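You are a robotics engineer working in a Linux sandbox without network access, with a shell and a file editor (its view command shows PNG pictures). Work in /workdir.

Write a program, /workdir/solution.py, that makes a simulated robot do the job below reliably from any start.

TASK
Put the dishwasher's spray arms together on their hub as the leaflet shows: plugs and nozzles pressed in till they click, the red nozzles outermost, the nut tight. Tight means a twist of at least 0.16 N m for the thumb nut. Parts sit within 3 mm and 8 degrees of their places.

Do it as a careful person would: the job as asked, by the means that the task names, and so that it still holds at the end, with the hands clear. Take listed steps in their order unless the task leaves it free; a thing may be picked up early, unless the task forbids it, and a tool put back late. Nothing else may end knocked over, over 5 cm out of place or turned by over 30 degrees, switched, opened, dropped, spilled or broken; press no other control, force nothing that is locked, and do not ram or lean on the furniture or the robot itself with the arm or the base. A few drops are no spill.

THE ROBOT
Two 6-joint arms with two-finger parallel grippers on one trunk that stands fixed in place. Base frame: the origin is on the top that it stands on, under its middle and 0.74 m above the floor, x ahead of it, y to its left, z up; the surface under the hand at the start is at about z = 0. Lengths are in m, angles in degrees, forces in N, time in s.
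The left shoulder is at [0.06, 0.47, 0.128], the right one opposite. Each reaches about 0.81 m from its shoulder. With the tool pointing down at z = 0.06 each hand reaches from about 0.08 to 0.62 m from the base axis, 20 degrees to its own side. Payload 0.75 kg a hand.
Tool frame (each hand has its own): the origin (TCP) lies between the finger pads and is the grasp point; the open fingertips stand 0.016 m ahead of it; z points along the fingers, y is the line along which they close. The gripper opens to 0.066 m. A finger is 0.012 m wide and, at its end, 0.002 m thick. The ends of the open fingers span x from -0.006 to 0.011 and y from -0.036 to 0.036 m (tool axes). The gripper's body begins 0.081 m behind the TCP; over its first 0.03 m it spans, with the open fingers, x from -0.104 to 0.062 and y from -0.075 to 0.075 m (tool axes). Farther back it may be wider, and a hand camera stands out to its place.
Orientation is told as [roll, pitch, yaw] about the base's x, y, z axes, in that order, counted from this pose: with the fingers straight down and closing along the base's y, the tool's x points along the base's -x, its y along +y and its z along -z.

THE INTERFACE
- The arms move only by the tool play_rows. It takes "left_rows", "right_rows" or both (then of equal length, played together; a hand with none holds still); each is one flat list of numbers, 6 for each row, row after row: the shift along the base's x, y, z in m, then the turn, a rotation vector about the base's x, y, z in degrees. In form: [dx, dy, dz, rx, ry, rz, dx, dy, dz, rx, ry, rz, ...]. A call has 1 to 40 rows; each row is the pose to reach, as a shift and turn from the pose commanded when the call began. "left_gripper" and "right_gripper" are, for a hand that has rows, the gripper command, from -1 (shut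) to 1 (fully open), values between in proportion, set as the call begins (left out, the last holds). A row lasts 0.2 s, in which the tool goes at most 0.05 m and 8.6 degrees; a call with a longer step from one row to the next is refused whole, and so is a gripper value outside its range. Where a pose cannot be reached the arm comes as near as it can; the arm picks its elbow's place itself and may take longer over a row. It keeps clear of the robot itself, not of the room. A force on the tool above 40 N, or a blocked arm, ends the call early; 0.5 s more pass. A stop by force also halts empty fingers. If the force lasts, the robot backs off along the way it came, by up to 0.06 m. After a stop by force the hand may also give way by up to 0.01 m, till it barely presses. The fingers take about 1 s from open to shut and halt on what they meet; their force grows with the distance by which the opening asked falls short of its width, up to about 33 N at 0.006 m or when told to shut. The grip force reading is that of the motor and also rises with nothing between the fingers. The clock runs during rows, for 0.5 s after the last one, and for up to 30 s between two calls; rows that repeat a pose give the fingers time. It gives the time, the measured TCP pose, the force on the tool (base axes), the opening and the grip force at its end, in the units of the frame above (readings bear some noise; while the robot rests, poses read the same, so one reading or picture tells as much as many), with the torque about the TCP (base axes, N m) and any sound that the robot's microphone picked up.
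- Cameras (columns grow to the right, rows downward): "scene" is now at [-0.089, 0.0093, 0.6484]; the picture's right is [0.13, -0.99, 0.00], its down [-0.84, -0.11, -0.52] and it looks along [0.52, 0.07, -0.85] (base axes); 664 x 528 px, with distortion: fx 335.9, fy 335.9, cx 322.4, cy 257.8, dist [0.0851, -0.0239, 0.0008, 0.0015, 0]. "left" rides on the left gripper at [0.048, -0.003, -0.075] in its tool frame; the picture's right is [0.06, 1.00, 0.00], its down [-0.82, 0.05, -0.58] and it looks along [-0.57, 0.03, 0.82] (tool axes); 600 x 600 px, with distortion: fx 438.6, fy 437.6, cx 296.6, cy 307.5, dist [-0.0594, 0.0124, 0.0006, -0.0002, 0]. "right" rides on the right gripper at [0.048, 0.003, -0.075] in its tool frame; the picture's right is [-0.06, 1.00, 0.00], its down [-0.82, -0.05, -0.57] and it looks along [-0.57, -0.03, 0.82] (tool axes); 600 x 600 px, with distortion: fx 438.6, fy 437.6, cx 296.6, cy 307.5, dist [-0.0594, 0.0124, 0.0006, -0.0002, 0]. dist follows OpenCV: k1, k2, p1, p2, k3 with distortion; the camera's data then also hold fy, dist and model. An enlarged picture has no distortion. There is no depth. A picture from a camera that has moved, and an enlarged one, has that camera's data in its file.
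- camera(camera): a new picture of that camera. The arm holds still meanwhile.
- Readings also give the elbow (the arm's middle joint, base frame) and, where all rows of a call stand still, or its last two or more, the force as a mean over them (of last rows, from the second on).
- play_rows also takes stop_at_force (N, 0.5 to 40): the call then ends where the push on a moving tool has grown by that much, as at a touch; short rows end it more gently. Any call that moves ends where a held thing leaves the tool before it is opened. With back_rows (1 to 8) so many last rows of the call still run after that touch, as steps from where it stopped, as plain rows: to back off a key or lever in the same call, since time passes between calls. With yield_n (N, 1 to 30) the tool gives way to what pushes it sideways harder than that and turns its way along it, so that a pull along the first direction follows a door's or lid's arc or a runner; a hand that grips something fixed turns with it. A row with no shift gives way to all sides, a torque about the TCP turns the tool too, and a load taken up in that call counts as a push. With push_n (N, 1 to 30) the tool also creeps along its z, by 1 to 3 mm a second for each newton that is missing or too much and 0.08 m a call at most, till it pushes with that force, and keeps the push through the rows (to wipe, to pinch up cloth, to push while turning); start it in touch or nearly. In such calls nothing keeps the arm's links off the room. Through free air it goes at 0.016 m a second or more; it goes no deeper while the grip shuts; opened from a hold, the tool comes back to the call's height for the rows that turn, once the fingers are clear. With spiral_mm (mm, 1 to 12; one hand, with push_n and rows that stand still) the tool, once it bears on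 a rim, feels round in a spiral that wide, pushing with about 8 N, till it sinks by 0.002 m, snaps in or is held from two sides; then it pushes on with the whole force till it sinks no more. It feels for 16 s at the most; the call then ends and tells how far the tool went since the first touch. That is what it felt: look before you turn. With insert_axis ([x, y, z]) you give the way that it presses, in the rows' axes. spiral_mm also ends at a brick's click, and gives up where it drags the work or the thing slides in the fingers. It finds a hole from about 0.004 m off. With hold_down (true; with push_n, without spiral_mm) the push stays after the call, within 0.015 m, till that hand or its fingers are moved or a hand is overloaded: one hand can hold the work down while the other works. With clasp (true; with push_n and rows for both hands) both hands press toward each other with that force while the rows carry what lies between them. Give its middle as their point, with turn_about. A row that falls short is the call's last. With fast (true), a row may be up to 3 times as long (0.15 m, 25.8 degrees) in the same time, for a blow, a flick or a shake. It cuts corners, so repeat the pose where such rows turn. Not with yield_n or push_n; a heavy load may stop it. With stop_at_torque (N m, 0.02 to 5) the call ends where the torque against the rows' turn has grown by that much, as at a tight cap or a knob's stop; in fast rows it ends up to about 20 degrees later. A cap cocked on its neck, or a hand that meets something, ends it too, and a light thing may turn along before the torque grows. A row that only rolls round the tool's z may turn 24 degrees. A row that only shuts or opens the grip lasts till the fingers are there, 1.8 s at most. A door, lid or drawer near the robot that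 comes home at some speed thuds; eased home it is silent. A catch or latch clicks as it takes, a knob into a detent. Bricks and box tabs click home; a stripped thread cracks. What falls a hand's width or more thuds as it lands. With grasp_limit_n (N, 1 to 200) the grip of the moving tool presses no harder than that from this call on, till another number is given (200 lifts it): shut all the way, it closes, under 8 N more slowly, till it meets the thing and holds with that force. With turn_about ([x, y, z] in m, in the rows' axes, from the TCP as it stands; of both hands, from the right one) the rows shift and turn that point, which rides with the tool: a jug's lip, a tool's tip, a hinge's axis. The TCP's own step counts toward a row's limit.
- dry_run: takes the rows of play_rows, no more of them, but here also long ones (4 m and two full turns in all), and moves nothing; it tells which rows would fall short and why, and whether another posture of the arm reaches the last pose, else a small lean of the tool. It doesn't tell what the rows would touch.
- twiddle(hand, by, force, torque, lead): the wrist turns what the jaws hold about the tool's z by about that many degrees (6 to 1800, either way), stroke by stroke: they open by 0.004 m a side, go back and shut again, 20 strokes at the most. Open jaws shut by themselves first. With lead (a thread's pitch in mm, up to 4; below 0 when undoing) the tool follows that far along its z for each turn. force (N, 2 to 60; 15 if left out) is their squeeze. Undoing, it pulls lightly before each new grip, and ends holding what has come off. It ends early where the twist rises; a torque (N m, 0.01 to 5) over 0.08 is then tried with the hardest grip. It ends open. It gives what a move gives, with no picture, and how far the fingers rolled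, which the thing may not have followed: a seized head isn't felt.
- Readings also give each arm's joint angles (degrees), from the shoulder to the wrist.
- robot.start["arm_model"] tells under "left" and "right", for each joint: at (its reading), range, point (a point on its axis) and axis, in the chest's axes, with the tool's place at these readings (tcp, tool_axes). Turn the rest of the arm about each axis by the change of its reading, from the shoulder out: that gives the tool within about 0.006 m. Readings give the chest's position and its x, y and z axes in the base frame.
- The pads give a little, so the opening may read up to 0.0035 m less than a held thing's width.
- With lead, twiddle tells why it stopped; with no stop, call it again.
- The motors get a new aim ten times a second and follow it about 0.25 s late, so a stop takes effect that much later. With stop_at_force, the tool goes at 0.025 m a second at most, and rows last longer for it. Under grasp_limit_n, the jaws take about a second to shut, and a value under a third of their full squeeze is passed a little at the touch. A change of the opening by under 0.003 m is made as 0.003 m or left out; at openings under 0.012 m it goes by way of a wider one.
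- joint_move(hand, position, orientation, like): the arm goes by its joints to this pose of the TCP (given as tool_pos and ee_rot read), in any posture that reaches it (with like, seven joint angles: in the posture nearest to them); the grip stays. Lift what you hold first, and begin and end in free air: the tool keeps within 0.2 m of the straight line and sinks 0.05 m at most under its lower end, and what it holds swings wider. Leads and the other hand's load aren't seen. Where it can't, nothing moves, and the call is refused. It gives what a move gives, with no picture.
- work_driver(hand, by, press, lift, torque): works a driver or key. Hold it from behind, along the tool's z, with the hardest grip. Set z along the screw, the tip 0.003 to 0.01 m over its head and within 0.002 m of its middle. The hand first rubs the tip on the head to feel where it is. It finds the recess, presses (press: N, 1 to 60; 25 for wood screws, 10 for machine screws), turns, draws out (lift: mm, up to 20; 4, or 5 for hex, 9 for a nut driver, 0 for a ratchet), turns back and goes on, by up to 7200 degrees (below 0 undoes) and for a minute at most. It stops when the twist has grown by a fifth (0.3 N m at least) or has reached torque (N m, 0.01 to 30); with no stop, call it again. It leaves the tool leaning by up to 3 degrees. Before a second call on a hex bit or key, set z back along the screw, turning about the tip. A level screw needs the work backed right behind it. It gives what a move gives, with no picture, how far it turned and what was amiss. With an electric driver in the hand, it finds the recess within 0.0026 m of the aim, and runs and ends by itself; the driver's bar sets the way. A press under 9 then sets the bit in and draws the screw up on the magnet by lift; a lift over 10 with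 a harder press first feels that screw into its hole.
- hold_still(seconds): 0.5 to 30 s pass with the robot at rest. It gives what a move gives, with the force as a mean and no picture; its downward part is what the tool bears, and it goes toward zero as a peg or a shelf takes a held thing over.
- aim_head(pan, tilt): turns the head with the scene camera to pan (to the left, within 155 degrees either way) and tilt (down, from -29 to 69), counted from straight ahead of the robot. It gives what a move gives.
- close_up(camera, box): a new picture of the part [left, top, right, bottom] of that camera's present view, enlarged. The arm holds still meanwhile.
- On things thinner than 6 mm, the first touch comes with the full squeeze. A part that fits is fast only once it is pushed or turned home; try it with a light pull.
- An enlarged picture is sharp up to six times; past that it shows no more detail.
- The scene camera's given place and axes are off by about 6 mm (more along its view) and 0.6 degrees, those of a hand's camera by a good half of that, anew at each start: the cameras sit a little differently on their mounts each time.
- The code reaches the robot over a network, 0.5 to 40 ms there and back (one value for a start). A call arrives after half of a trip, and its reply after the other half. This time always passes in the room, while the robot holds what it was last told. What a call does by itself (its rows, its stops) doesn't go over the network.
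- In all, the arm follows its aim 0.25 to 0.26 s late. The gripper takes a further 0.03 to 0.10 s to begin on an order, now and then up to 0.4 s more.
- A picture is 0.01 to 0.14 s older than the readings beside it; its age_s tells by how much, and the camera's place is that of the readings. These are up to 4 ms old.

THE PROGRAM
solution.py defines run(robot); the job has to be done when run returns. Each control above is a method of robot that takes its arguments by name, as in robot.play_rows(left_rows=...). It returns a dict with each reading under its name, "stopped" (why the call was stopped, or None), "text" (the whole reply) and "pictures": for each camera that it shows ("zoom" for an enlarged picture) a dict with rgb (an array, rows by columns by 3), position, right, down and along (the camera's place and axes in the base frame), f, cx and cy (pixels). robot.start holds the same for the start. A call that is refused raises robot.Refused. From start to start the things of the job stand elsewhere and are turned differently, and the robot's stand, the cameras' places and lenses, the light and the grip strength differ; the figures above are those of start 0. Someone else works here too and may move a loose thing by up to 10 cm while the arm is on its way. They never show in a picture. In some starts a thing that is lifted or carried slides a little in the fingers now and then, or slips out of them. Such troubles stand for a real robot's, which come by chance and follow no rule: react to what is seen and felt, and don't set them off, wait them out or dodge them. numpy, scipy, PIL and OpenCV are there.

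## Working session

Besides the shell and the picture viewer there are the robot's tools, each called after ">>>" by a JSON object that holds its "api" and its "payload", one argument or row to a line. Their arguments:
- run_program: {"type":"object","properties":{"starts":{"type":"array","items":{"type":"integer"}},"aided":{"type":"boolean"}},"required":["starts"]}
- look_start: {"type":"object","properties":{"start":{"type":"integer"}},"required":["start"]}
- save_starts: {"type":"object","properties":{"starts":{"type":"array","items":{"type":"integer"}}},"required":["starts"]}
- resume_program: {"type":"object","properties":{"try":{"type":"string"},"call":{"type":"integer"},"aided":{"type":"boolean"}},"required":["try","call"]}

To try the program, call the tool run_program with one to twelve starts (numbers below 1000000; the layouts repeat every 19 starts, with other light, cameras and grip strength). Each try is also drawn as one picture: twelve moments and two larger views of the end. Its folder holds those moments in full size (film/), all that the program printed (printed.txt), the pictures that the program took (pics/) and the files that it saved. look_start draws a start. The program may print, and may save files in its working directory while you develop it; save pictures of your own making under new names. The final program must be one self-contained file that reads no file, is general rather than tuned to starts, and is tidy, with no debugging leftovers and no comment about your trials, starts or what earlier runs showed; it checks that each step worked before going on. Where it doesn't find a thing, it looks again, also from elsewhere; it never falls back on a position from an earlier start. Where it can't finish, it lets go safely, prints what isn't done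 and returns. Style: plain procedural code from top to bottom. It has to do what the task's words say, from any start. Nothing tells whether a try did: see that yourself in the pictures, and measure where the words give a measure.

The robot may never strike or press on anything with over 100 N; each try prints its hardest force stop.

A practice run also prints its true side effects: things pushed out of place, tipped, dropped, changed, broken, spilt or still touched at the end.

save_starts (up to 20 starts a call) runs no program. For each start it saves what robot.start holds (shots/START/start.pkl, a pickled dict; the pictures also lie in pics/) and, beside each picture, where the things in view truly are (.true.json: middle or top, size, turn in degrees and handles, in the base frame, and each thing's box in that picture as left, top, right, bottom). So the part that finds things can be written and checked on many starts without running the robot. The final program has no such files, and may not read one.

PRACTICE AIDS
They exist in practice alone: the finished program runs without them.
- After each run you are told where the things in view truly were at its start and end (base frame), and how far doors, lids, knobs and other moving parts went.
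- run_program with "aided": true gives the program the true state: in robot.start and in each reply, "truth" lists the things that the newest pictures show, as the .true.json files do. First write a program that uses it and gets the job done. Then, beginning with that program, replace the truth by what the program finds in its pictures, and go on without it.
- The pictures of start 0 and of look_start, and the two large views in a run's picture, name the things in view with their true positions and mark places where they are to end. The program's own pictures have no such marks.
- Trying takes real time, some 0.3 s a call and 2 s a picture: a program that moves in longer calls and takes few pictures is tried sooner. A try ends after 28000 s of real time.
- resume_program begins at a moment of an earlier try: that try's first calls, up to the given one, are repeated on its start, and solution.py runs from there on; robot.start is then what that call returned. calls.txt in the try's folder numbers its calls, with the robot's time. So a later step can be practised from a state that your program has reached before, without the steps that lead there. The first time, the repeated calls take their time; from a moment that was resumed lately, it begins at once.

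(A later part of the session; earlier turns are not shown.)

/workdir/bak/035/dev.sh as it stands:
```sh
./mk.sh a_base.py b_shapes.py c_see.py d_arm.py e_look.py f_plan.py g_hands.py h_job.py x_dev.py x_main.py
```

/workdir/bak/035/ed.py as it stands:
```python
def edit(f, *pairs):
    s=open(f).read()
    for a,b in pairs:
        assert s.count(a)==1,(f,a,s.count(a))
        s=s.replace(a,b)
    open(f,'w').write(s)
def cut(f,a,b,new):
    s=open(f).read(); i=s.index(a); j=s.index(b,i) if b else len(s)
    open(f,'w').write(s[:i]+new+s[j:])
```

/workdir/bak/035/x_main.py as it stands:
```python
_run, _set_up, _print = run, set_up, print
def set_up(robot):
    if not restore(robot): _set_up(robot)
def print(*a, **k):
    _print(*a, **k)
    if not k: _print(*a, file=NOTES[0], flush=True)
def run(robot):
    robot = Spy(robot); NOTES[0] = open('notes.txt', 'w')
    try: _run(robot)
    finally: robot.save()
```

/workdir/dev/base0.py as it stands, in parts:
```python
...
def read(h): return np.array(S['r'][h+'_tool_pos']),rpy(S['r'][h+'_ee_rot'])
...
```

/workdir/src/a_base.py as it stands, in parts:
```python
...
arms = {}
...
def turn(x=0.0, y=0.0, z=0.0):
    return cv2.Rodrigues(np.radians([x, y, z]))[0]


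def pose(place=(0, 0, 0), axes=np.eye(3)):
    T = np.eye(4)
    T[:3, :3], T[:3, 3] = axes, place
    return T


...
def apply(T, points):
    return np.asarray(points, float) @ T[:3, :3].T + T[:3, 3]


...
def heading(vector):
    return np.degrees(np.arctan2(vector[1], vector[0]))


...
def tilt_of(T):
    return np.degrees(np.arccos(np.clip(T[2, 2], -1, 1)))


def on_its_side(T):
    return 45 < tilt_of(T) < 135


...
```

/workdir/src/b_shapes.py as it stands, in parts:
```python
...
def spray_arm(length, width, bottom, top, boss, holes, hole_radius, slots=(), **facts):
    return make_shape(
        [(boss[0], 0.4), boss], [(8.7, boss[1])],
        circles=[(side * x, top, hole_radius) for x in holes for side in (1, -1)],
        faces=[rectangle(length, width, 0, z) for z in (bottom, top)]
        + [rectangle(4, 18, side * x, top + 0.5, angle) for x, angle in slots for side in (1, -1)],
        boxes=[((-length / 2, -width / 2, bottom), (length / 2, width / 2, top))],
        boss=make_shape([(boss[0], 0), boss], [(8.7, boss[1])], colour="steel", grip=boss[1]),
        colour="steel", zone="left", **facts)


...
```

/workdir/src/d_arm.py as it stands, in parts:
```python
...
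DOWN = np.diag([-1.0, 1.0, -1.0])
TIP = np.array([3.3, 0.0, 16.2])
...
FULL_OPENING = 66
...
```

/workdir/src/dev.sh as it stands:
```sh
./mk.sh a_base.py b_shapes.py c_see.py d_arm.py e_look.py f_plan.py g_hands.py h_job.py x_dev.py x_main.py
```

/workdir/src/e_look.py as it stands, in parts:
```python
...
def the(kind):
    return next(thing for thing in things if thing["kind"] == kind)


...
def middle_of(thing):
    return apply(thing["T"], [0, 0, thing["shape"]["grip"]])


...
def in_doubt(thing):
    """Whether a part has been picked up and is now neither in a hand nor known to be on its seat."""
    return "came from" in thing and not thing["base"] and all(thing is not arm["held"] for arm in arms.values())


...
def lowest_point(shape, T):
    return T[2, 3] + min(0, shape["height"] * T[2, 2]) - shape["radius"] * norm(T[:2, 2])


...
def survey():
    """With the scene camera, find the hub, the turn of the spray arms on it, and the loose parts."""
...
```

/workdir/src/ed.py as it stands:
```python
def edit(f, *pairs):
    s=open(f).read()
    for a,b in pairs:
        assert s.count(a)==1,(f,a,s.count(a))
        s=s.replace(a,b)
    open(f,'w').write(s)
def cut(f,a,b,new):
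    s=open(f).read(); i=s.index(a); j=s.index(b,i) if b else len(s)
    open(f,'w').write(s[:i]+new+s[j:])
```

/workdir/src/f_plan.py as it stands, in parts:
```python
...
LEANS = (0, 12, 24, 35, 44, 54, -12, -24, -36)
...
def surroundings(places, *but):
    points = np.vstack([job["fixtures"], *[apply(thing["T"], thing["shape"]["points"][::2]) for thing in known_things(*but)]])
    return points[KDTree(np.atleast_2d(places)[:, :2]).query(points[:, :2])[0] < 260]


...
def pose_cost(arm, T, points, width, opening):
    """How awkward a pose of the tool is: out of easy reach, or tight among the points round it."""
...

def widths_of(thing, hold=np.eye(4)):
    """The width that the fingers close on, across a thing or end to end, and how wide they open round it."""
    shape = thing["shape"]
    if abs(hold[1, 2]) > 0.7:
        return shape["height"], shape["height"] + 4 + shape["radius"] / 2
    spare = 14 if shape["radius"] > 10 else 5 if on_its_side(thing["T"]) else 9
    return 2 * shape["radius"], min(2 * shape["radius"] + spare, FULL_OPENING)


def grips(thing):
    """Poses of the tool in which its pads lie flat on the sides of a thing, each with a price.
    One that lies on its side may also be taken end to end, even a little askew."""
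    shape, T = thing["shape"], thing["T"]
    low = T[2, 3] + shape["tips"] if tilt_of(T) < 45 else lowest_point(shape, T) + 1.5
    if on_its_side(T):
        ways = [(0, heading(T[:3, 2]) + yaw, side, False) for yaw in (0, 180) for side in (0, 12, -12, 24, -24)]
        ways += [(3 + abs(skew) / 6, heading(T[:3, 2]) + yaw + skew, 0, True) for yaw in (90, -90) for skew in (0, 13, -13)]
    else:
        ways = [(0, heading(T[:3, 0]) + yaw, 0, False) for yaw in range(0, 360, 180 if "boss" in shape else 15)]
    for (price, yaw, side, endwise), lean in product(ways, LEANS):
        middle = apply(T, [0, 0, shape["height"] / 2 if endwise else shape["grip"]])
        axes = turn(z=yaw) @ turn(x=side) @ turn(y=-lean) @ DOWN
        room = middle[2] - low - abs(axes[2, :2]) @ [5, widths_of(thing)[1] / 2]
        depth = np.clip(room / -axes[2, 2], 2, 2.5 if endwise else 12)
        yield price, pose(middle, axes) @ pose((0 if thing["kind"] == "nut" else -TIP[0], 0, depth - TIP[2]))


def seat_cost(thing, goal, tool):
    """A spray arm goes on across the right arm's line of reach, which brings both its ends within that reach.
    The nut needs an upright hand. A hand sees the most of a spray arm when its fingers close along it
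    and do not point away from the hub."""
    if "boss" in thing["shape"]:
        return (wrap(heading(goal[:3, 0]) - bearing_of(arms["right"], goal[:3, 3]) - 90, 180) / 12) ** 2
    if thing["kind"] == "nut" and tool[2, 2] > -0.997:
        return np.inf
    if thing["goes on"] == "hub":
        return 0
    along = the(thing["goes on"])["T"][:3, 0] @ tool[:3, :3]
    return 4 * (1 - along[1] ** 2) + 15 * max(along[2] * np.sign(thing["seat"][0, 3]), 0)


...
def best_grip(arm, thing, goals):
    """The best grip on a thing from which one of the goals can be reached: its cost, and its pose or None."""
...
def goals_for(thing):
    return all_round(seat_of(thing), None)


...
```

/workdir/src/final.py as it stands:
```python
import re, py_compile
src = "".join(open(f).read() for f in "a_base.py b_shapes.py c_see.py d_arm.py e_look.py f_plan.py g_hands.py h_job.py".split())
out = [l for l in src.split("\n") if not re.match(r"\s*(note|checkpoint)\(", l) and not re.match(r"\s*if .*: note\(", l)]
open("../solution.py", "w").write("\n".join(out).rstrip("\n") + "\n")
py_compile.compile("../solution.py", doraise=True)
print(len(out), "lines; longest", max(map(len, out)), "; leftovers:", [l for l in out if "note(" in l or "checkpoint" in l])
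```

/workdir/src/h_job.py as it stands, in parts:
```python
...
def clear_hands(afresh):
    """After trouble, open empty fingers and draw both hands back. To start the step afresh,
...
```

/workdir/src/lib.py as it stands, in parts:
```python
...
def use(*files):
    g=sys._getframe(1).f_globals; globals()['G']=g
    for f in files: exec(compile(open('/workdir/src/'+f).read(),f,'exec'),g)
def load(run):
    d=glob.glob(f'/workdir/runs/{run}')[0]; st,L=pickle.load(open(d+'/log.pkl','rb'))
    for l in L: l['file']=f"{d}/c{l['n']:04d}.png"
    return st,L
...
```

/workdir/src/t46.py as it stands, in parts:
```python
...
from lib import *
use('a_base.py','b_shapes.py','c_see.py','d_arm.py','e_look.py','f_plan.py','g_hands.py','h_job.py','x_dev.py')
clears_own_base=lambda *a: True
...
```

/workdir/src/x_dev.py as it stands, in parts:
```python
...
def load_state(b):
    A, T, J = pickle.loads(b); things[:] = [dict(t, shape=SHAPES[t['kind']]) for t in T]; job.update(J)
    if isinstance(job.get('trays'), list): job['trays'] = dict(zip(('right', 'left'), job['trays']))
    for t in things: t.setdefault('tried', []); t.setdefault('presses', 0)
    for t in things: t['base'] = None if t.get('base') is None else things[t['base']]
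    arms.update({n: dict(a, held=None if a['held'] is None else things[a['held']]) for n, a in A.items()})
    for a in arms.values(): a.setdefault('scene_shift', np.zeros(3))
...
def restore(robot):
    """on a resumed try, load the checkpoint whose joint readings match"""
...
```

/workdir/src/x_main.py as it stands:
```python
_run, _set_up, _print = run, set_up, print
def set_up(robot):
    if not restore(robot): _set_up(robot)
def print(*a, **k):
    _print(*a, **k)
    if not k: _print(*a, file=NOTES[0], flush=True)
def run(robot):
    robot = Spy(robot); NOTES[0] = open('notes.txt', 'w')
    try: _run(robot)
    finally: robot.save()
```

```bash
cd /workdir/src; python3 - <<'EOF'
from ed import *
cut('f_plan.py','def widths_of(','def seat_cost(','''def widths_of(thing, hold=np.eye(4)):
    """The width that the fingers close on (across a thing, end to end or beside a boss) and how wide they open."""
    shape = thing["shape"]
    if abs(hold[1, 2]) > 0.7:
        return shape["height"], shape["height"] + 4 + shape["radius"] / 2
    if "boss" in shape and abs(apply(inv(hold), TIP)[0]) > 27:
        return shape["width"], shape["width"] + 11
    spare = 14 if shape["radius"] > 10 else 5 if on_its_side(thing["T"]) else 9
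    return 2 * shape["radius"], min(2 * shape["radius"] + spare, FULL_OPENING)


def grips(thing):
    """Poses of the tool in which its pads lie flat on the sides of a thing, each with a price. One that lies
    on its side may also be taken end to end, even a little askew, and a spray arm beside its boss."""
    shape, T = thing["shape"], thing["T"]
    low = T[2, 3] + shape["tips"] if tilt_of(T) < 45 else lowest_point(shape, T) + 1.5
    if on_its_side(T):
        ways = [(0, yaw, side, middle_of(thing), 12) for yaw in (0, 180) for side in (0, 12, -12, 24, -24)]
        ways += [(3 + abs(skew) / 6, yaw + skew, 0, apply(T, [0, 0, shape["height"] / 2]), 2.5)
                 for yaw in (90, -90) for skew in (0, 13, -13)]
    elif "boss" in shape:
        ways = [(abs(x) / 8, yaw, 0, apply(T, [x, 0, shape["grip"]]), 12) for yaw in (0, 180) for x in (0, 36, -36)]
    else:
        ways = [(0, yaw, 0, middle_of(thing), 12) for yaw in range(0, 360, 15)]
    for (price, yaw, side, middle, deepest), lean in product(ways, LEANS):
        axes = turn(z=heading(T[:3, 2 * on_its_side(T)]) + yaw) @ turn(x=side) @ turn(y=-lean) @ DOWN
        room = middle[2] - low - abs(axes[2, :2]) @ [5, widths_of(thing)[1] / 2]
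        depth = np.clip(room / -axes[2, 2], 2, deepest)
        yield price, pose(middle, axes) @ pose((0 if thing["kind"] == "nut" else -TIP[0], 0, depth - TIP[2]))


''')
edit('b_shapes.py',('''        colour="steel", zone="left", **facts)''','''        width=width, colour="steel", zone="left", **facts)'''))
EOF
cat > t48.py <<'EOF'
import sys; sys.path.insert(0,'/workdir/src')
from lib import *
use('a_base.py','b_shapes.py','c_see.py','d_arm.py','e_look.py','f_plan.py','g_hands.py','h_job.py','x_dev.py')
clears_own_base=lambda *a: True
def show(tag,kind):
    t=the(kind); t['tried']=[]; arm=arms['left']; points=surroundings(middle_of(t),t); best={}
    for price,T in grips(t):
        hold=inv(T)@t['T']; c=price+pose_cost(arm,T,points,*widths_of(t,hold)); k=int(round(apply(inv(hold),TIP)[0]/36))
        best[k]=round(float(min(best.get(k,np.inf),c)),1)
    c,g=best_grip(arm,t,goals_for(t))
    print(tag,kind,best,round(c,1),None if g is None else round(apply(inv(t['T'])@g,TIP)[0]))
for run in '036_start105','036_start108':
    txt=open(f'/workdir/runs/{run}/notes.txt').read().split('TEST DROP wide')[1].split('\n')
    print('\n'.join(l[:150] for l in txt if 'survey' not in l or 'arm' in l)[:900])
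    st,L=load(run); n=int([l for l in txt if 'spot wide' in l][0].split('[')[1].split(']')[0])
    load_state([l for l in L if l['n']==n][0]['state']); show(run,'wide arm')
for d in sorted(glob.glob('/workdir/runs/035_*'))+sorted(glob.glob('/workdir/runs/034_*')):
    for f in sorted(glob.glob(d+'/cp_*')):
        load_state(open(f,'rb').read())
        if the('ring')['done'] and not the('wide arm')['done']: show(d[-11:],'wide arm')
        if the('spacer')['done'] and not the('narrow arm')['done']: show(d[-11:],'narrow arm')
EOF
python3 t48.py
```

```text
 arm 0.38 [294. 174. 185.]
    [95] ['heard: thud']
Trying again, as the wide arm slipped out of the fingers.
    [96] == trouble: call 96 t 178.6
    [103] survey narrow arm 1.27 [307.23 221.66  12.  ] 0.0
    [103] survey wide arm 1.32 [296.07 178.02  19.75] 0.0
    [103] grip wide arm left 21.95 (np.float64(11.999999999999972), array([ 59.04,  12.68, 115.57, -19.93,  47.5 ,  65.75]))
    [105] spot wide arm [ 0.29 -0.67 -0.24] [ 0.19 -0.34 -0.62] 0.92 309
    [107] spot wide arm [-0.15 -0.08  0.06] [-0.11  0.04  0.04] 0.92 315
  [109] STOP stopped in row 6 (left hand): the force on the tool passed its limit at 47 N (the readings are from after the stop); the commanded pose i
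Trying again, as the left arm was stopped: stopped in row 6 (left hand): the force on the tool passed its limit at 47 N (the readings are from after t
    [109] == trouble: call 109 t 201.3
    [116] survey narrow
036_start105 wide arm {0: 18.9, 1: 6.6, -1: 5.1} 6.1 -34
 arm 0.09 [329. 375. 182.]
    [93] ['heard: thud']
Trying again, as the wide arm slipped out of the fingers.
    [94] == trouble: call 94 t 183.8
    [101] survey narrow arm 1.34 [338.99 330.64  16.75] 0.0
    [101] survey wide arm 1.33 [329.24 377.07  19.75] 0.0
    [101] grip wide arm left 18.81 (np.float64(12.000000000000028), array([  17.3 ,    6.23,  124.47,    5.83,   59.71, -161.74]))
    [103] spot wide arm [-2.5  -1.91 -1.6 ] [ 0.09  0.58 -0.45] 0.81 279
    [105] spot wide arm [1.1  0.21 1.04] [-0.09 -0.28  0.  ] 0.86 286
  [107] STOP stopped in row 5 (left hand): the force on the tool passed its limit at 55 N (the readings are from after the stop); the commanded pose i
Trying again, as the left arm was stopped: stopped in row 5 (left hand): the force on the tool passed its limit at 55 N (the readings are from after t
    [107] == trouble: call 107 t 204.9
    [114] survey nar
036_start108 wide arm {0: 15.3, 1: 4.7, -1: 4.8} 7.1 33
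035_start19 wide arm {0: 0.0, 1: 4.5, -1: 4.5} 0.9 0
035_start19 narrow arm {0: 0.2, 1: 4.7, -1: 4.7} 1.2 0
035_start19 narrow arm {0: 0.2, 1: 4.7, -1: 4.7} 1.2 0
035_start20 wide arm {0: 0.2, 1: 4.7, -1: 4.7} 1.8 2
035_start20 narrow arm {0: 0.3, 1: 4.8, -1: 4.9} 2.2 1
035_start23 wide arm {0: 0.4, 1: 4.8, -1: 4.9} 2.2 2
035_start23 narrow arm {0: 0.5, 1: 4.9, -1: 5.0} 2.1 1
035_start24 wide arm {0: 0.3, 1: 4.7, -1: 4.8} 2.3 2
035_start24 narrow arm {0: 0.4, 1: 4.9, -1: 5.0} 2.4 1
035_start26 wide arm {0: 0.0, 1: 4.5, -1: 4.6} 1.6 2
035_start26 narrow arm {0: 0.2, 1: 4.7, -1: 4.7} 2.2 1
035_start28 wide arm {0: 0.1, 1: 4.6, -1: 4.6} 1.4 2
035_start28 narrow arm {0: 0.3, 1: 4.7, -1: 4.8} 2.2 1
035_start30 wide arm {0: 0.4, 1: 4.9, -1: 5.0} 2.0 2
035_start30 narrow arm {0: 0.5, 1: 5.0, -1: 5.1} 1.8 1
035_start31 wide arm {0: 0.1, 1: 4.6, -1: 4.7} 2.0 2
035_start31 narrow arm {0: 0.3, 1: 4.8, -1: 4.8} 2.6 1
035_start32 wide arm {0: 0.2, 1: 4.7, -1: 4.7} 2.0 2
035_start32 narrow arm {0: 0.3, 1: 4.8, -1: 4.9} 2.2 1
035_start33 wide arm {0: 0.4, 1: 4.9, -1: 5.0} 2.5 -2
035_start33 narrow arm {0: 0.5, 1: 5.0, -1: 5.1} 2.4 1
035_start34 wide arm {0: 0.1, 1: 4.6, -1: 4.6} 0.8 0
035_start34 narrow arm {0: 0.3, 1: 4.7, -1: 4.8} 1.2 0
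035_start35 wide arm {0: 0.2, 1: 4.6, -1: 4.7} 2.2 2
035_start35 narrow arm {0: 0.3, 1: 4.8, -1: 4.9} 2.7 -3
034_start19 wide arm {0: 0.0, 1: 4.5, -1: 4.5} 0.8 0
034_start19 narrow arm {0: 0.2, 1: 4.7, -1: 4.7} 1.7 0
034_start21 wide arm {0: 0.1, 1: 4.6, -1: 4.7} 1.8 2
034_start21 narrow arm {0: 0.3, 1: 4.8, -1: 4.8} 2.3 1
034_start21 narrow arm {0: 0.3, 1: 4.8, -1: 4.8} 2.2 -1
034_start22 wide arm {0: 0.1, 1: 4.6, -1: 4.7} 1.9 2
034_start22 narrow arm {0: 0.3, 1: 4.8, -1: 4.8} 2.2 1
034_start23 wide arm {0: 0.4, 1: 4.8, -1: 4.9} 2.1 2
034_start23 narrow arm {0: 0.5, 1: 4.9, -1: 5.0} 2.0 1
034_start25 wide arm {0: 0.3, 1: 4.8, -1: 4.9} 3.4 -3
034_start25 narrow arm {0: 0.5, 1: 4.9, -1: 5.0} 2.4 1
034_start27 wide arm {0: 0.5, 1: 4.9, -1: 5.0} 2.4 -2
034_start27 narrow arm {0: 0.6, 1: 5.0, -1: 5.1} 2.3 1
034_start29 wide arm {0: 0.3, 1: 4.8, -1: 4.9} 3.5 -3
034_start29 narrow arm {0: 0.5, 1: 4.9, -1: 5.0} 2.9 -3
034_start30 wide arm {0: 0.4, 1: 4.9, -1: 5.0} 2.0 2
034_start30 narrow arm {0: 0.5, 1: 5.0, -1: 5.1} 1.8 1
034_start32 wide arm {0: 0.2, 1: 4.7, -1: 4.7} 1.0 0
034_start32 wide arm {0: 0.7, 1: 5.4, -1: 5.3} 1.6 0
034_start32 wide arm {0: 0.7, 1: 5.4, -1: 5.4} 1.6 0
034_start32 wide arm {0: 0.7, 1: 5.3, -1: 5.4} 1.6 0
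034_start32 wide arm {0: 0.7, 1: 5.4, -1: 5.4} 1.6 0
034_start32 wide arm {0: 0.7, 1: 5.3, -1: 5.4} 1.6 0
034_start32 wide arm {0: 0.7, 1: 5.4, -1: 5.4} 1.6 0
034_start32 wide arm {0: 0.7, 1: 5.4, -1: 5.3} 1.6 0
034_start32 wide arm {0: 0.7, 1: 5.4, -1: 5.4} 1.6 0
034_start34 wide arm {0: 0.1, 1: 4.6, -1: 4.6} 0.8 0
034_start34 narrow arm {0: 0.3, 1: 4.7, -1: 4.8} 1.2 0
034_start36 wide arm {0: 0.3, 1: 4.8, -1: 4.9} 1.8 2
034_start36 narrow arm {0: 0.5, 1: 4.9, -1: 5.0} 1.7 1
034_start37 wide arm {0: 0.2, 1: 4.7, -1: 4.7} 1.7 2
034_start37 narrow arm {0: 0.4, 1: 4.8, -1: 4.9} 1.9 1
```

```bash
cd /workdir/src; python3 - <<'EOF'
from ed import *
edit('x_main.py',('''    if not restore(robot): _set_up(robot)
''','''    if not restore(robot): _set_up(robot)
    elif any(in_doubt(t) for t in things) or any(a['aim'] is None for a in arms.values()): clear_hands(False); survey()
'''))
EOF
sh dev.sh; grep -A4 "TEST DROP" ../runs/036_start100/notes.txt | grep -E "TEST|trouble"
```

```text
TEST DROP plug 0.59 [306. -89. 183.]
    [142] == trouble: call 142 t 265.5
```

>>> {"api": "resume_program", "payload": {
  "try": "036_start105",
  "call": 96
}}

```text
start 105: the program ran to its end; ended at 999 s after 511 calls; force stops 0; side effects: none; picture: runs/037_start105/film.png
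truly, at the start (base frame, m): spray arm hub middle [0.296, -0.095, 0.073], turned -74.0 degrees; bearing ring middle [0.231, 0.139, 0.01], turned -90.0 degrees; wide wash arm middle [0.301, 0.301, 0.019], turned 0.0 degrees; spacer bush middle [0.429, 0.126, 0.015], turned -85.0 degrees; narrow rinse arm middle [0.301, 0.216, 0.016], turned 0.0 degrees; flush plug middle [0.456, -0.295, 0.017], turned -88.0 degrees; flush plug middle [0.459, -0.375, 0.017], turned -88.0 degrees; white nozzle middle [0.271, -0.303, 0.018], turned -88.0 degrees; white nozzle middle [0.274, -0.383, 0.018], turned -88.0 degrees; white nozzle middle [0.368, -0.459, 0.018], turned -88.0 degrees; white nozzle middle [0.361, -0.299, 0.018], turned -88.0 degrees; red nozzle middle [0.239, -0.503, 0.014], turned -84.0 degrees; red nozzle middle [0.364, -0.379, 0.018], turned -88.0 degrees; thumb nut middle [0.463, -0.455, 0.015], turned -88.0 degrees; nozzle tray middle [0.374, -0.384, 0.007], turned -88.0 degrees; spray arm leaflet middle [0.598, 0.247, 0.133], turned -84.0 degrees
truly, at the end (base frame, m): spray arm hub middle [0.274, -0.048, 0.073], turned -73.0 degrees; bearing ring middle [0.274, -0.048, 0.055], turned -171.0 degrees; wide wash arm middle [0.274, -0.048, 0.073], turned -29.0 degrees; spacer bush middle [0.274, -0.048, 0.097], turned -146.0 degrees; narrow rinse arm middle [0.273, -0.048, 0.118], turned -31.0 degrees; flush plug middle [0.17, 0.008, 0.082], turned -64.0 degrees; flush plug middle [0.377, -0.105, 0.082], turned -42.0 degrees; white nozzle middle [0.232, -0.023, 0.129], turned -69.0 degrees; white nozzle middle [0.314, -0.073, 0.129], turned -62.0 degrees; white nozzle middle [0.202, -0.004, 0.129], turned -29.0 degrees; white nozzle middle [0.345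, -0.092, 0.129], turned -61.0 degrees; red nozzle middle [0.376, -0.11, 0.129], turned -107.0 degrees; red nozzle middle [0.171, 0.015, 0.129], turned -43.0 degrees; thumb nut middle [0.274, -0.048, 0.141], turned -21.0 degrees; nozzle tray middle [0.374, -0.384, 0.007], turned -88.0 degrees; blue t-shirt middle [0.478, -0.657, 0.049], its own corners (two of the hem, then the upper outer ends) [[0.596, -0.66, 0.007], [0.453, -0.671, 0.006], [0.593, -0.592, 0.006], [0.551, -0.721, 0.006]], the middle of its top edge [0.341, -0.634, 0.009], 12% lying open
restored /workdir/runs/036_start105/cp_0096.pkl
The spray arms are put together.
calls 511 sim 998.7 real 1256
```

>>> {"api": "resume_program", "payload": {
  "try": "036_start103",
  "call": 144
}}

```text
start 103: the program ran to its end; ended at 728 s after 137 calls; force stops 0; side effects: none; picture: runs/038_start103/film.png
truly, at the start (base frame, m): spray arm hub middle [0.389, -0.119, 0.073], turned -83.0 degrees; bearing ring middle [0.262, 0.138, 0.01], turned -82.0 degrees; wide wash arm middle [0.308, 0.309, 0.019], turned 8.0 degrees; spacer bush middle [0.447, 0.143, 0.015], turned 73.0 degrees; narrow rinse arm middle [0.32, 0.225, 0.016], turned 8.0 degrees; flush plug middle [0.43, -0.301, 0.017], turned -91.0 degrees; flush plug middle [0.428, -0.381, 0.017], turned -91.0 degrees; white nozzle middle [0.245, -0.297, 0.018], turned -91.0 degrees; white nozzle middle [0.243, -0.377, 0.018], turned -91.0 degrees; white nozzle middle [0.331, -0.459, 0.018], turned -91.0 degrees; white nozzle middle [0.335, -0.299, 0.018], turned -91.0 degrees; red nozzle middle [0.256, -0.485, 0.014], turned -132.0 degrees; red nozzle middle [0.333, -0.379, 0.018], turned -91.0 degrees; thumb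 nut middle [0.426, -0.461, 0.015], turned -91.0 degrees; nozzle tray middle [0.343, -0.384, 0.007], turned -91.0 degrees; spray arm tray middle [0.318, 0.235, 0.006], turned -82.0 degrees
truly, at the end (base frame, m): spray arm hub middle [0.275, -0.046, 0.073], turned -89.0 degrees; bearing ring middle [0.274, -0.047, 0.055], turned 27.0 degrees; wide wash arm middle [0.275, -0.046, 0.073], turned 150.0 degrees; spacer bush middle [0.447, 0.143, 0.015], turned 73.0 degrees; narrow rinse arm middle [0.32, 0.225, 0.016], turned 8.0 degrees; flush plug middle [0.121, 0.027, 0.012], turned 163.0 degrees; flush plug middle [0.428, -0.381, 0.017], turned -91.0 degrees; white nozzle middle [0.245, -0.297, 0.018], turned -91.0 degrees; white nozzle middle [0.243, -0.377, 0.018], turned -91.0 degrees; white nozzle middle [0.331, -0.459, 0.018], turned -91.0 degrees; white nozzle middle [0.335, -0.299, 0.018], turned -91.0 degrees; red nozzle middle [0.256, -0.485, 0.014], turned -133.0 degrees; red nozzle middle [0.333, -0.379, 0.018], turned -91.0 degrees; thumb nut middle [0.426, -0.461, 0.015], turned -91.0 degrees; nozzle tray middle [0.343, -0.384, 0.007], turned -91.0 degrees; blue t-shirt middle [0.478, -0.656, 0.049], its own corners (two of the hem, then the upper outer ends) [[0.596, -0.66, 0.007], [0.453, -0.671, 0.006], [0.594, -0.592, 0.006], [0.552, -0.72, 0.006]], the middle of its top edge [0.341, -0.634, 0.009], 12% lying open
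restored /workdir/runs/036_start103/cp_0144.pkl
Trying again, as there is no way to take the plug as it lies.
Trying again, as there is no way to take the plug as it lies.
Trying again, as there is no way to take the plug as it lies.
Trying again, as the plug is not where it was.
Trying again, as there is no way to take the plug as it lies.
Trying again, as there is no way to take the plug as it lies.
Trying again, as there is no way to take the plug as it lies.
Trying again, as there is no way to take the plug as it lies.
Giving up: the tries are used up.
Not fitted: plug, plug, spacer, narrow arm, nut, white nozzle, white nozzle, white nozzle, white nozzle, red nozzle, red nozzle
calls 137 sim 728.1 real 853
```

>>> {"api": "resume_program", "payload": {
  "try": "036_start104",
  "call": 171
}}

```text
start 104: the program ran to its end; ended at 1128 s after 513 calls; force stops 0; side effects: none; picture: runs/039_start104/film.png
truly, at the start (base frame, m): spray arm hub middle [0.329, 0.008, 0.073], turned -165.0 degrees; bearing ring middle [0.265, 0.241, 0.01], turned -90.0 degrees; wide wash arm middle [0.336, 0.403, 0.019], turned 0.0 degrees; spacer bush middle [0.468, 0.229, 0.015], turned 98.0 degrees; narrow rinse arm middle [0.335, 0.318, 0.016], turned 0.0 degrees; flush plug middle [0.415, -0.183, 0.017], turned -88.0 degrees; flush plug middle [0.419, -0.263, 0.017], turned -88.0 degrees; white nozzle middle [0.231, -0.191, 0.018], turned -88.0 degrees; white nozzle middle [0.234, -0.271, 0.018], turned -88.0 degrees; white nozzle middle [0.327, -0.347, 0.018], turned -88.0 degrees; white nozzle middle [0.32, -0.187, 0.018], turned -88.0 degrees; red nozzle middle [0.214, -0.349, 0.014], turned -63.0 degrees; red nozzle middle [0.324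, -0.267, 0.018], turned -88.0 degrees; thumb nut middle [0.422, -0.343, 0.015], turned -88.0 degrees; nozzle tray middle [0.334, -0.271, 0.007], turned -88.0 degrees; blue t-shirt middle [0.478, -0.557, 0.049], its own corners (two of the hem, then the upper outer ends) [[0.596, -0.56, 0.007], [0.453, -0.571, 0.006], [0.593, -0.492, 0.006], [0.551, -0.621, 0.006]], the middle of its top edge [0.341, -0.534, 0.009], 12% lying open
truly, at the end (base frame, m): spray arm hub middle [0.271, -0.037, 0.073], turned -160.0 degrees; bearing ring middle [0.271, -0.038, 0.055], turned 149.0 degrees; wide wash arm middle [0.27, -0.037, 0.073], turned -31.0 degrees; spacer bush middle [0.271, -0.037, 0.097], turned 23.0 degrees; narrow rinse arm middle [0.27, -0.037, 0.118], turned -33.0 degrees; flush plug middle [0.17, 0.024, 0.082], turned -75.0 degrees; flush plug middle [0.371, -0.099, 0.082], turned -107.0 degrees; white nozzle middle [0.311, -0.063, 0.129], turned -92.0 degrees; white nozzle middle [0.2, 0.009, 0.129], turned 179.0 degrees; white nozzle middle [0.341, -0.083, 0.129], turned -46.0 degrees; white nozzle middle [0.23, -0.011, 0.129], turned -12.0 degrees; red nozzle middle [0.371, -0.102, 0.129], turned -83.0 degrees; red nozzle middle [0.17, 0.028, 0.129], turned -75.0 degrees; thumb nut middle [0.271, -0.037, 0.141], turned -53.0 degrees; blue t-shirt middle [0.478, -0.557, 0.049], its own corners (two of the hem, then the upper outer ends) [[0.596, -0.56, 0.007], [0.453, -0.571, 0.006], [0.593, -0.492, 0.006], [0.551, -0.621, 0.006]], the middle of its top edge [0.341, -0.534, 0.009], 12% lying open; laundry basket middle [0.475, -0.554, 0.04], turned -90.0 degrees
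restored /workdir/runs/036_start104/cp_0171.pkl
The spray arms are put together.
calls 513 sim 1127.9 real 1311
```

```bash
cd /workdir/runs; grep -v -E "survey (white|red|nut|spacer|narrow|hub)|settle|hold |lined|stage|width|turn " 038_start103/notes.txt | head -40 | cut -c1-170
```

```text
restored /workdir/runs/036_start103/cp_0144.pkl
    [7] survey plug 1.25 [ 432.56 -378.95   21.75] 0.0
    [7] survey plug 1.38 [122.99  26.12  17.  ] 0.0
    [9] hunt plug 200 -100 0
    [11] hunt plug 380 -130 0
    [13] hunt plug 200 -300 0
    [15] hunt plug 400 -330 0
    [17] hunt plug 330 -480 0
    [20] hunt plug 200 100 1.29 [125.08  29.76  23.9 ] 180.0
    [20] grip plug right inf None
    [20] grip plug left inf None
    [20] rests [6.15 6.15 4.09 4.18 4.24 4.61 4.71 4.9  5.28 5.35 5.4  5.65]
    [20] rests [6.22 6.23 3.39 3.65 3.77 3.91 3.94 4.04 4.04 4.18 4.19 4.26]
    [20] grip plug right inf None
    [20] grip plug left inf None
    [20] rests [6.15 6.15 4.09 4.18 4.24 4.61 4.71 4.9  5.28 5.35 5.4  5.65]
    [20] rests [6.22 6.23 3.39 3.65 3.77 3.91 3.94 4.04 4.04 4.18 4.19 4.26]
    [20] grip plug right inf None
    [20] grip plug left inf None
    [20] rests [6.15 6.15 4.09 4.18 4.24 4.61 4.71 4.9  5.28 5.35 5.4  5.65]
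    [20] rests [6.22 6.23 3.39 3.65 3.77 3.91 3.94 4.04 4.04 4.18 4.19 4.26]
Trying again, as there is no way to take the plug as it lies.
    [20] == trouble: call 164 t 306.3
    [26] survey plug 1.25 [ 432.56 -378.95   21.75] 0.0
    [26] survey plug 1.37 [122.99  26.12  17.  ] 0.0
    [28] hunt plug 200 -100 0
    [30] hunt plug 380 -130 0
    [32] hunt plug 200 -300 0
    [34] hunt plug 400 -330 0
    [36] hunt plug 330 -480 0
    [39] hunt plug 200 100 1.31 [125.08  28.24  23.9 ] 180.0
    [39] grip plug right inf None
    [39] grip plug left inf None
    [39] rests [6.15 6.15 4.09 4.18 4.24 4.61 4.71 4.9  5.28 5.35 5.4  5.65]
    [39] rests [6.22 6.23 3.39 3.65 3.77 3.91 3.94 4.04 4.04 4.18 4.19 4.26]
    [39] grip plug right inf None
    [39] grip plug left inf None
    [39] rests [6.15 6.15 4.09 4.18 4.24 4.61 4.71 4.9  5.28 5.35 5.4  5.65]
    [39] rests [6.22 6.23 3.39 3.65 3.77 3.91 3.94 4.04 4.04 4.18 4.19 4.26]
    [39] grip plug right inf None
```

```bash
cd /workdir/src; mkdir -p ../bak/039; cp *.py ../bak/039/; python3 final.py; awk 'length>120{print FILENAME":"FNR": "length": "$0}' a_base.py b_shapes.py c_see.py d_arm.py e_look.py f_plan.py g_hands.py h_job.py | grep -v "note("; cat > t49.py <<'EOF'
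import glob,pickle,os
for d in sorted(glob.glob('/workdir/runs/0[12]*')+glob.glob('/workdir/runs/03*')):
    f=d+'/log.pkl'
    if not os.path.exists(f) or not os.path.exists(d+'/notes.txt'): continue
    txt=open(d+'/notes.txt').read()
    if '== nut' not in txt or 'put together' not in txt: continue
    try: st,L=pickle.load(open(f,'rb'))
    except Exception: continue
    if not st.get('truth'): continue
    n=int(txt.split('== nut')[0].split('[')[-1].split(']')[0])
    seq=[(l['n'],t.get('turn',t.get('turned')),) for l in L if l['n']>=n-3 for t in l['reply'].get('truth') or [] if 'nut' in t.get('name','')]
    print(d[-12:],n,seq[:2],seq[-2:])
EOF
python3 t49.py | tail
```

```text
1763 lines; longest 182 ; leftovers: []
c_see.py:155: 182:         view["maps"].update(blue=blue, tray=blue & (g > 0.55 * np.percentile(g[blue], 75) if blue.any() else blue), yellow=yellow, red=red, black=(bright < 95) & ~red & (b - r < 38),
d_arm.py:272: 126:     poses = between(arm, tool_at(arm), backed_off(T, 150), 60)[::2] + [backed_off(T, 30), pose(3 * inward / norm(inward)) @ T]
e_look.py:95: 124:     seen = ~hidden_by(shape, apply(inv(T), around), apply(inv(T), view["T"][:3, 3]), 1) & (sample(view["free"], pixels) > 0)
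e_look.py:156: 124:     boxes = [cv2.boxPoints(cv2.minAreaRect(patch)) * 2 + [130, -620] for patch in sorted(patches, key=cv2.contourArea)[-2:]]
e_look.py:163: 123:     loose = [thing for thing in things[1:] if not thing["base"] and all(thing is not arm["held"] for arm in arms.values())]
e_look.py:189: 136:             for _, T in search(dict(view, others=above), shape, spun(level, shape, np.arange(-90, 90, 1.5)), grid((-4, -4), (4, 4), 2)):
e_look.py:231: 122: HUB_VIEWS = [(10, 0, 0, 18), (25, 20, 60, 12), (10, -15, 105, 22), (35, 0, 0, 10), (25, -20, -60, 22), (10, 15, -105, 14)]
e_look.py:239: 123:         axes = turn(z=bearing_of(arm, target)) @ turn(x=share * side) @ turn(y=-lean - extra) @ turn(z=share * roll) @ DOWN
e_look.py:279: 131:     start = np.r_[arm["error"], np.ravel([(*(middle_of(mark) - middle_of(dict(mark, T=mark["first"])))[:2], 0) for mark in marks])]
f_plan.py:30: 122:         points += [circle(100 if z < 40 else 70, z, 24) + arm["shoulder"] * [1, 1, 0] for arm in arms.values() if z < 180]
f_plan.py:31: 141:         points.append(grid((left[:, 0].max() + 30 + 0.3 * z, left[:, 1].min() - 40), (left[:, 0].max() + 30 + 0.3 * z, 600), 25) + [0, 0, z])
f_plan.py:40: 126:     points = np.vstack([job["fixtures"], *[apply(thing["T"], thing["shape"]["points"][::2]) for thing in known_things(*but)]])
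f_plan.py:55: 124:     body = min(*[gap_to(local, *box) for box in (BODY, WRIST, CAMERA)], apply(T, corners_of(BODY))[:, 2].min() - TRAY_FLOOR)
f_plan.py:131: 122:     costed = [(price + pose_cost(arm, T, points, *widths_of(thing, inv(T) @ thing["T"])), T) for price, T in grips(thing)]
f_plan.py:159: 122:     points = np.vstack([job["fixtures"], *[apply(other["T"], other["shape"]["points"]) for other in known_things(thing)]])
f_plan.py:162: 124:         on_tray = any(cv2.pointPolygonTest(tray.astype(np.float32), place[:2], False) > 0 for tray in job["trays"].values())
f_plan.py:177: 129:     return [goal for price, T in [(price + topples, T) for price, T in upright[:2]] + lying[:10] for goal in all_round(T, price)]
h_job.py:20: 126:         cost = max(reach["right"] - 485, 0) + max(reach["left"] - 560, 0) + max(245 - place[0], 0) + 0.15 * norm(place - here)
h_job.py:157: 129:         ways = [over_head(thing, tool_pose(np.zeros(3), yaw, lean)[:3, :3]) for yaw in range(0, 360, 15) for lean in (0, 12, 24)]
h_job.py:158: 129:         way = min(ways, key=lambda T: pose_cost(arm, T, points, 0, 0) + seat_cost(thing, thing["T"], T) + tried_before(thing, T))
h_job.py:288: 128:                   "seat": pose((x, 0, z)), "T": None, "base": None, "done": base is None, "doubt": 8, "tried": [], "presses": 0}
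s/029_start1 360 [(357, None), (358, None)] [(572, None), (573, None)]
/029_start12 357 [(354, None), (355, None)] [(646, None), (647, None)]
/029_start13 357 [(354, None), (355, None)] [(586, None), (587, None)]
/029_start14 414 [(411, None), (412, None)] [(636, None), (637, None)]
/029_start15 343 [(340, None), (341, None)] [(737, None), (738, None)]
/029_start16 354 [(351, None), (352, None)] [(564, None), (565, None)]
/029_start18 389 [(386, None), (387, None)] [(599, None), (600, None)]
s/029_start5 414 [(411, None), (412, None)] [(631, None), (632, None)]
s/029_start7 380 [(377, None), (378, None)] [(630, None), (631, None)]
s/029_start9 370 [(367, None), (368, None)] [(667, None), (668, None)]
```

```bash
cd /workdir/src; python3 - <<'EOF'
import pickle
st,L=pickle.load(open('/workdir/runs/029_start1/log.pkl','rb'))
print([t for t in L[-1]['reply'].get('truth') or L[-3]['reply']['truth'] if 'nut' in t['name']] or [t for t in st['truth'] if 'nut' in t['name']])
EOF
sed -i "s/t.get('turn',t.get('turned'))/next((v for k,v in t.items() if 'turn' in k or 'yaw' in k),None)/" t49.py; python3 t49.py | tail -14
```

```text
[{'name': 'thumb nut', 'centre': [0.274, -0.03, 0.141], 'size': [0.034, 0.034, 0.019], 'yaw': -101.0, 'tilt': 0, 'foot_top_z': [0.131, 0.15]}]
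/026_start10 388 [(385, -20.0), (386, -20.0)] [(602, -20.0), (603, -20.0)]
s/026_start2 340 [(337, -126.0), (338, -126.0)] [(543, -126.0), (544, -126.0)]
s/026_start4 459 [(456, -34.0), (457, -34.0)] [(769, -34.0), (770, -34.0)]
s/026_start6 423 [(420, -18.0), (421, -18.0)] [(717, -18.0), (718, -18.0)]
s/029_start1 360 [(357, -101.0), (358, -101.0)] [(572, -101.0), (573, -101.0)]
/029_start12 357 [(354, -39.0), (355, -39.0)] [(646, -39.0), (647, -39.0)]
/029_start13 357 [(354, -44.0), (355, -44.0)] [(586, -44.0), (587, -44.0)]
/029_start14 414 [(411, -21.0), (412, -21.0)] [(636, -21.0), (637, -21.0)]
/029_start15 343 [(340, -37.0), (341, -37.0)] [(737, -37.0), (738, -37.0)]
/029_start16 354 [(351, -34.0), (352, -34.0)] [(564, -34.0), (565, -34.0)]
/029_start18 389 [(386, -43.0), (387, -43.0)] [(599, -43.0), (600, -43.0)]
s/029_start5 414 [(411, -26.0), (412, -26.0)] [(631, -26.0), (632, -26.0)]
s/029_start7 380 [(377, -22.0), (378, -22.0)] [(630, -22.0), (631, -22.0)]
s/029_start9 370 [(367, -57.0), (368, -56.0)] [(667, -56.0), (668, -56.0)]
```

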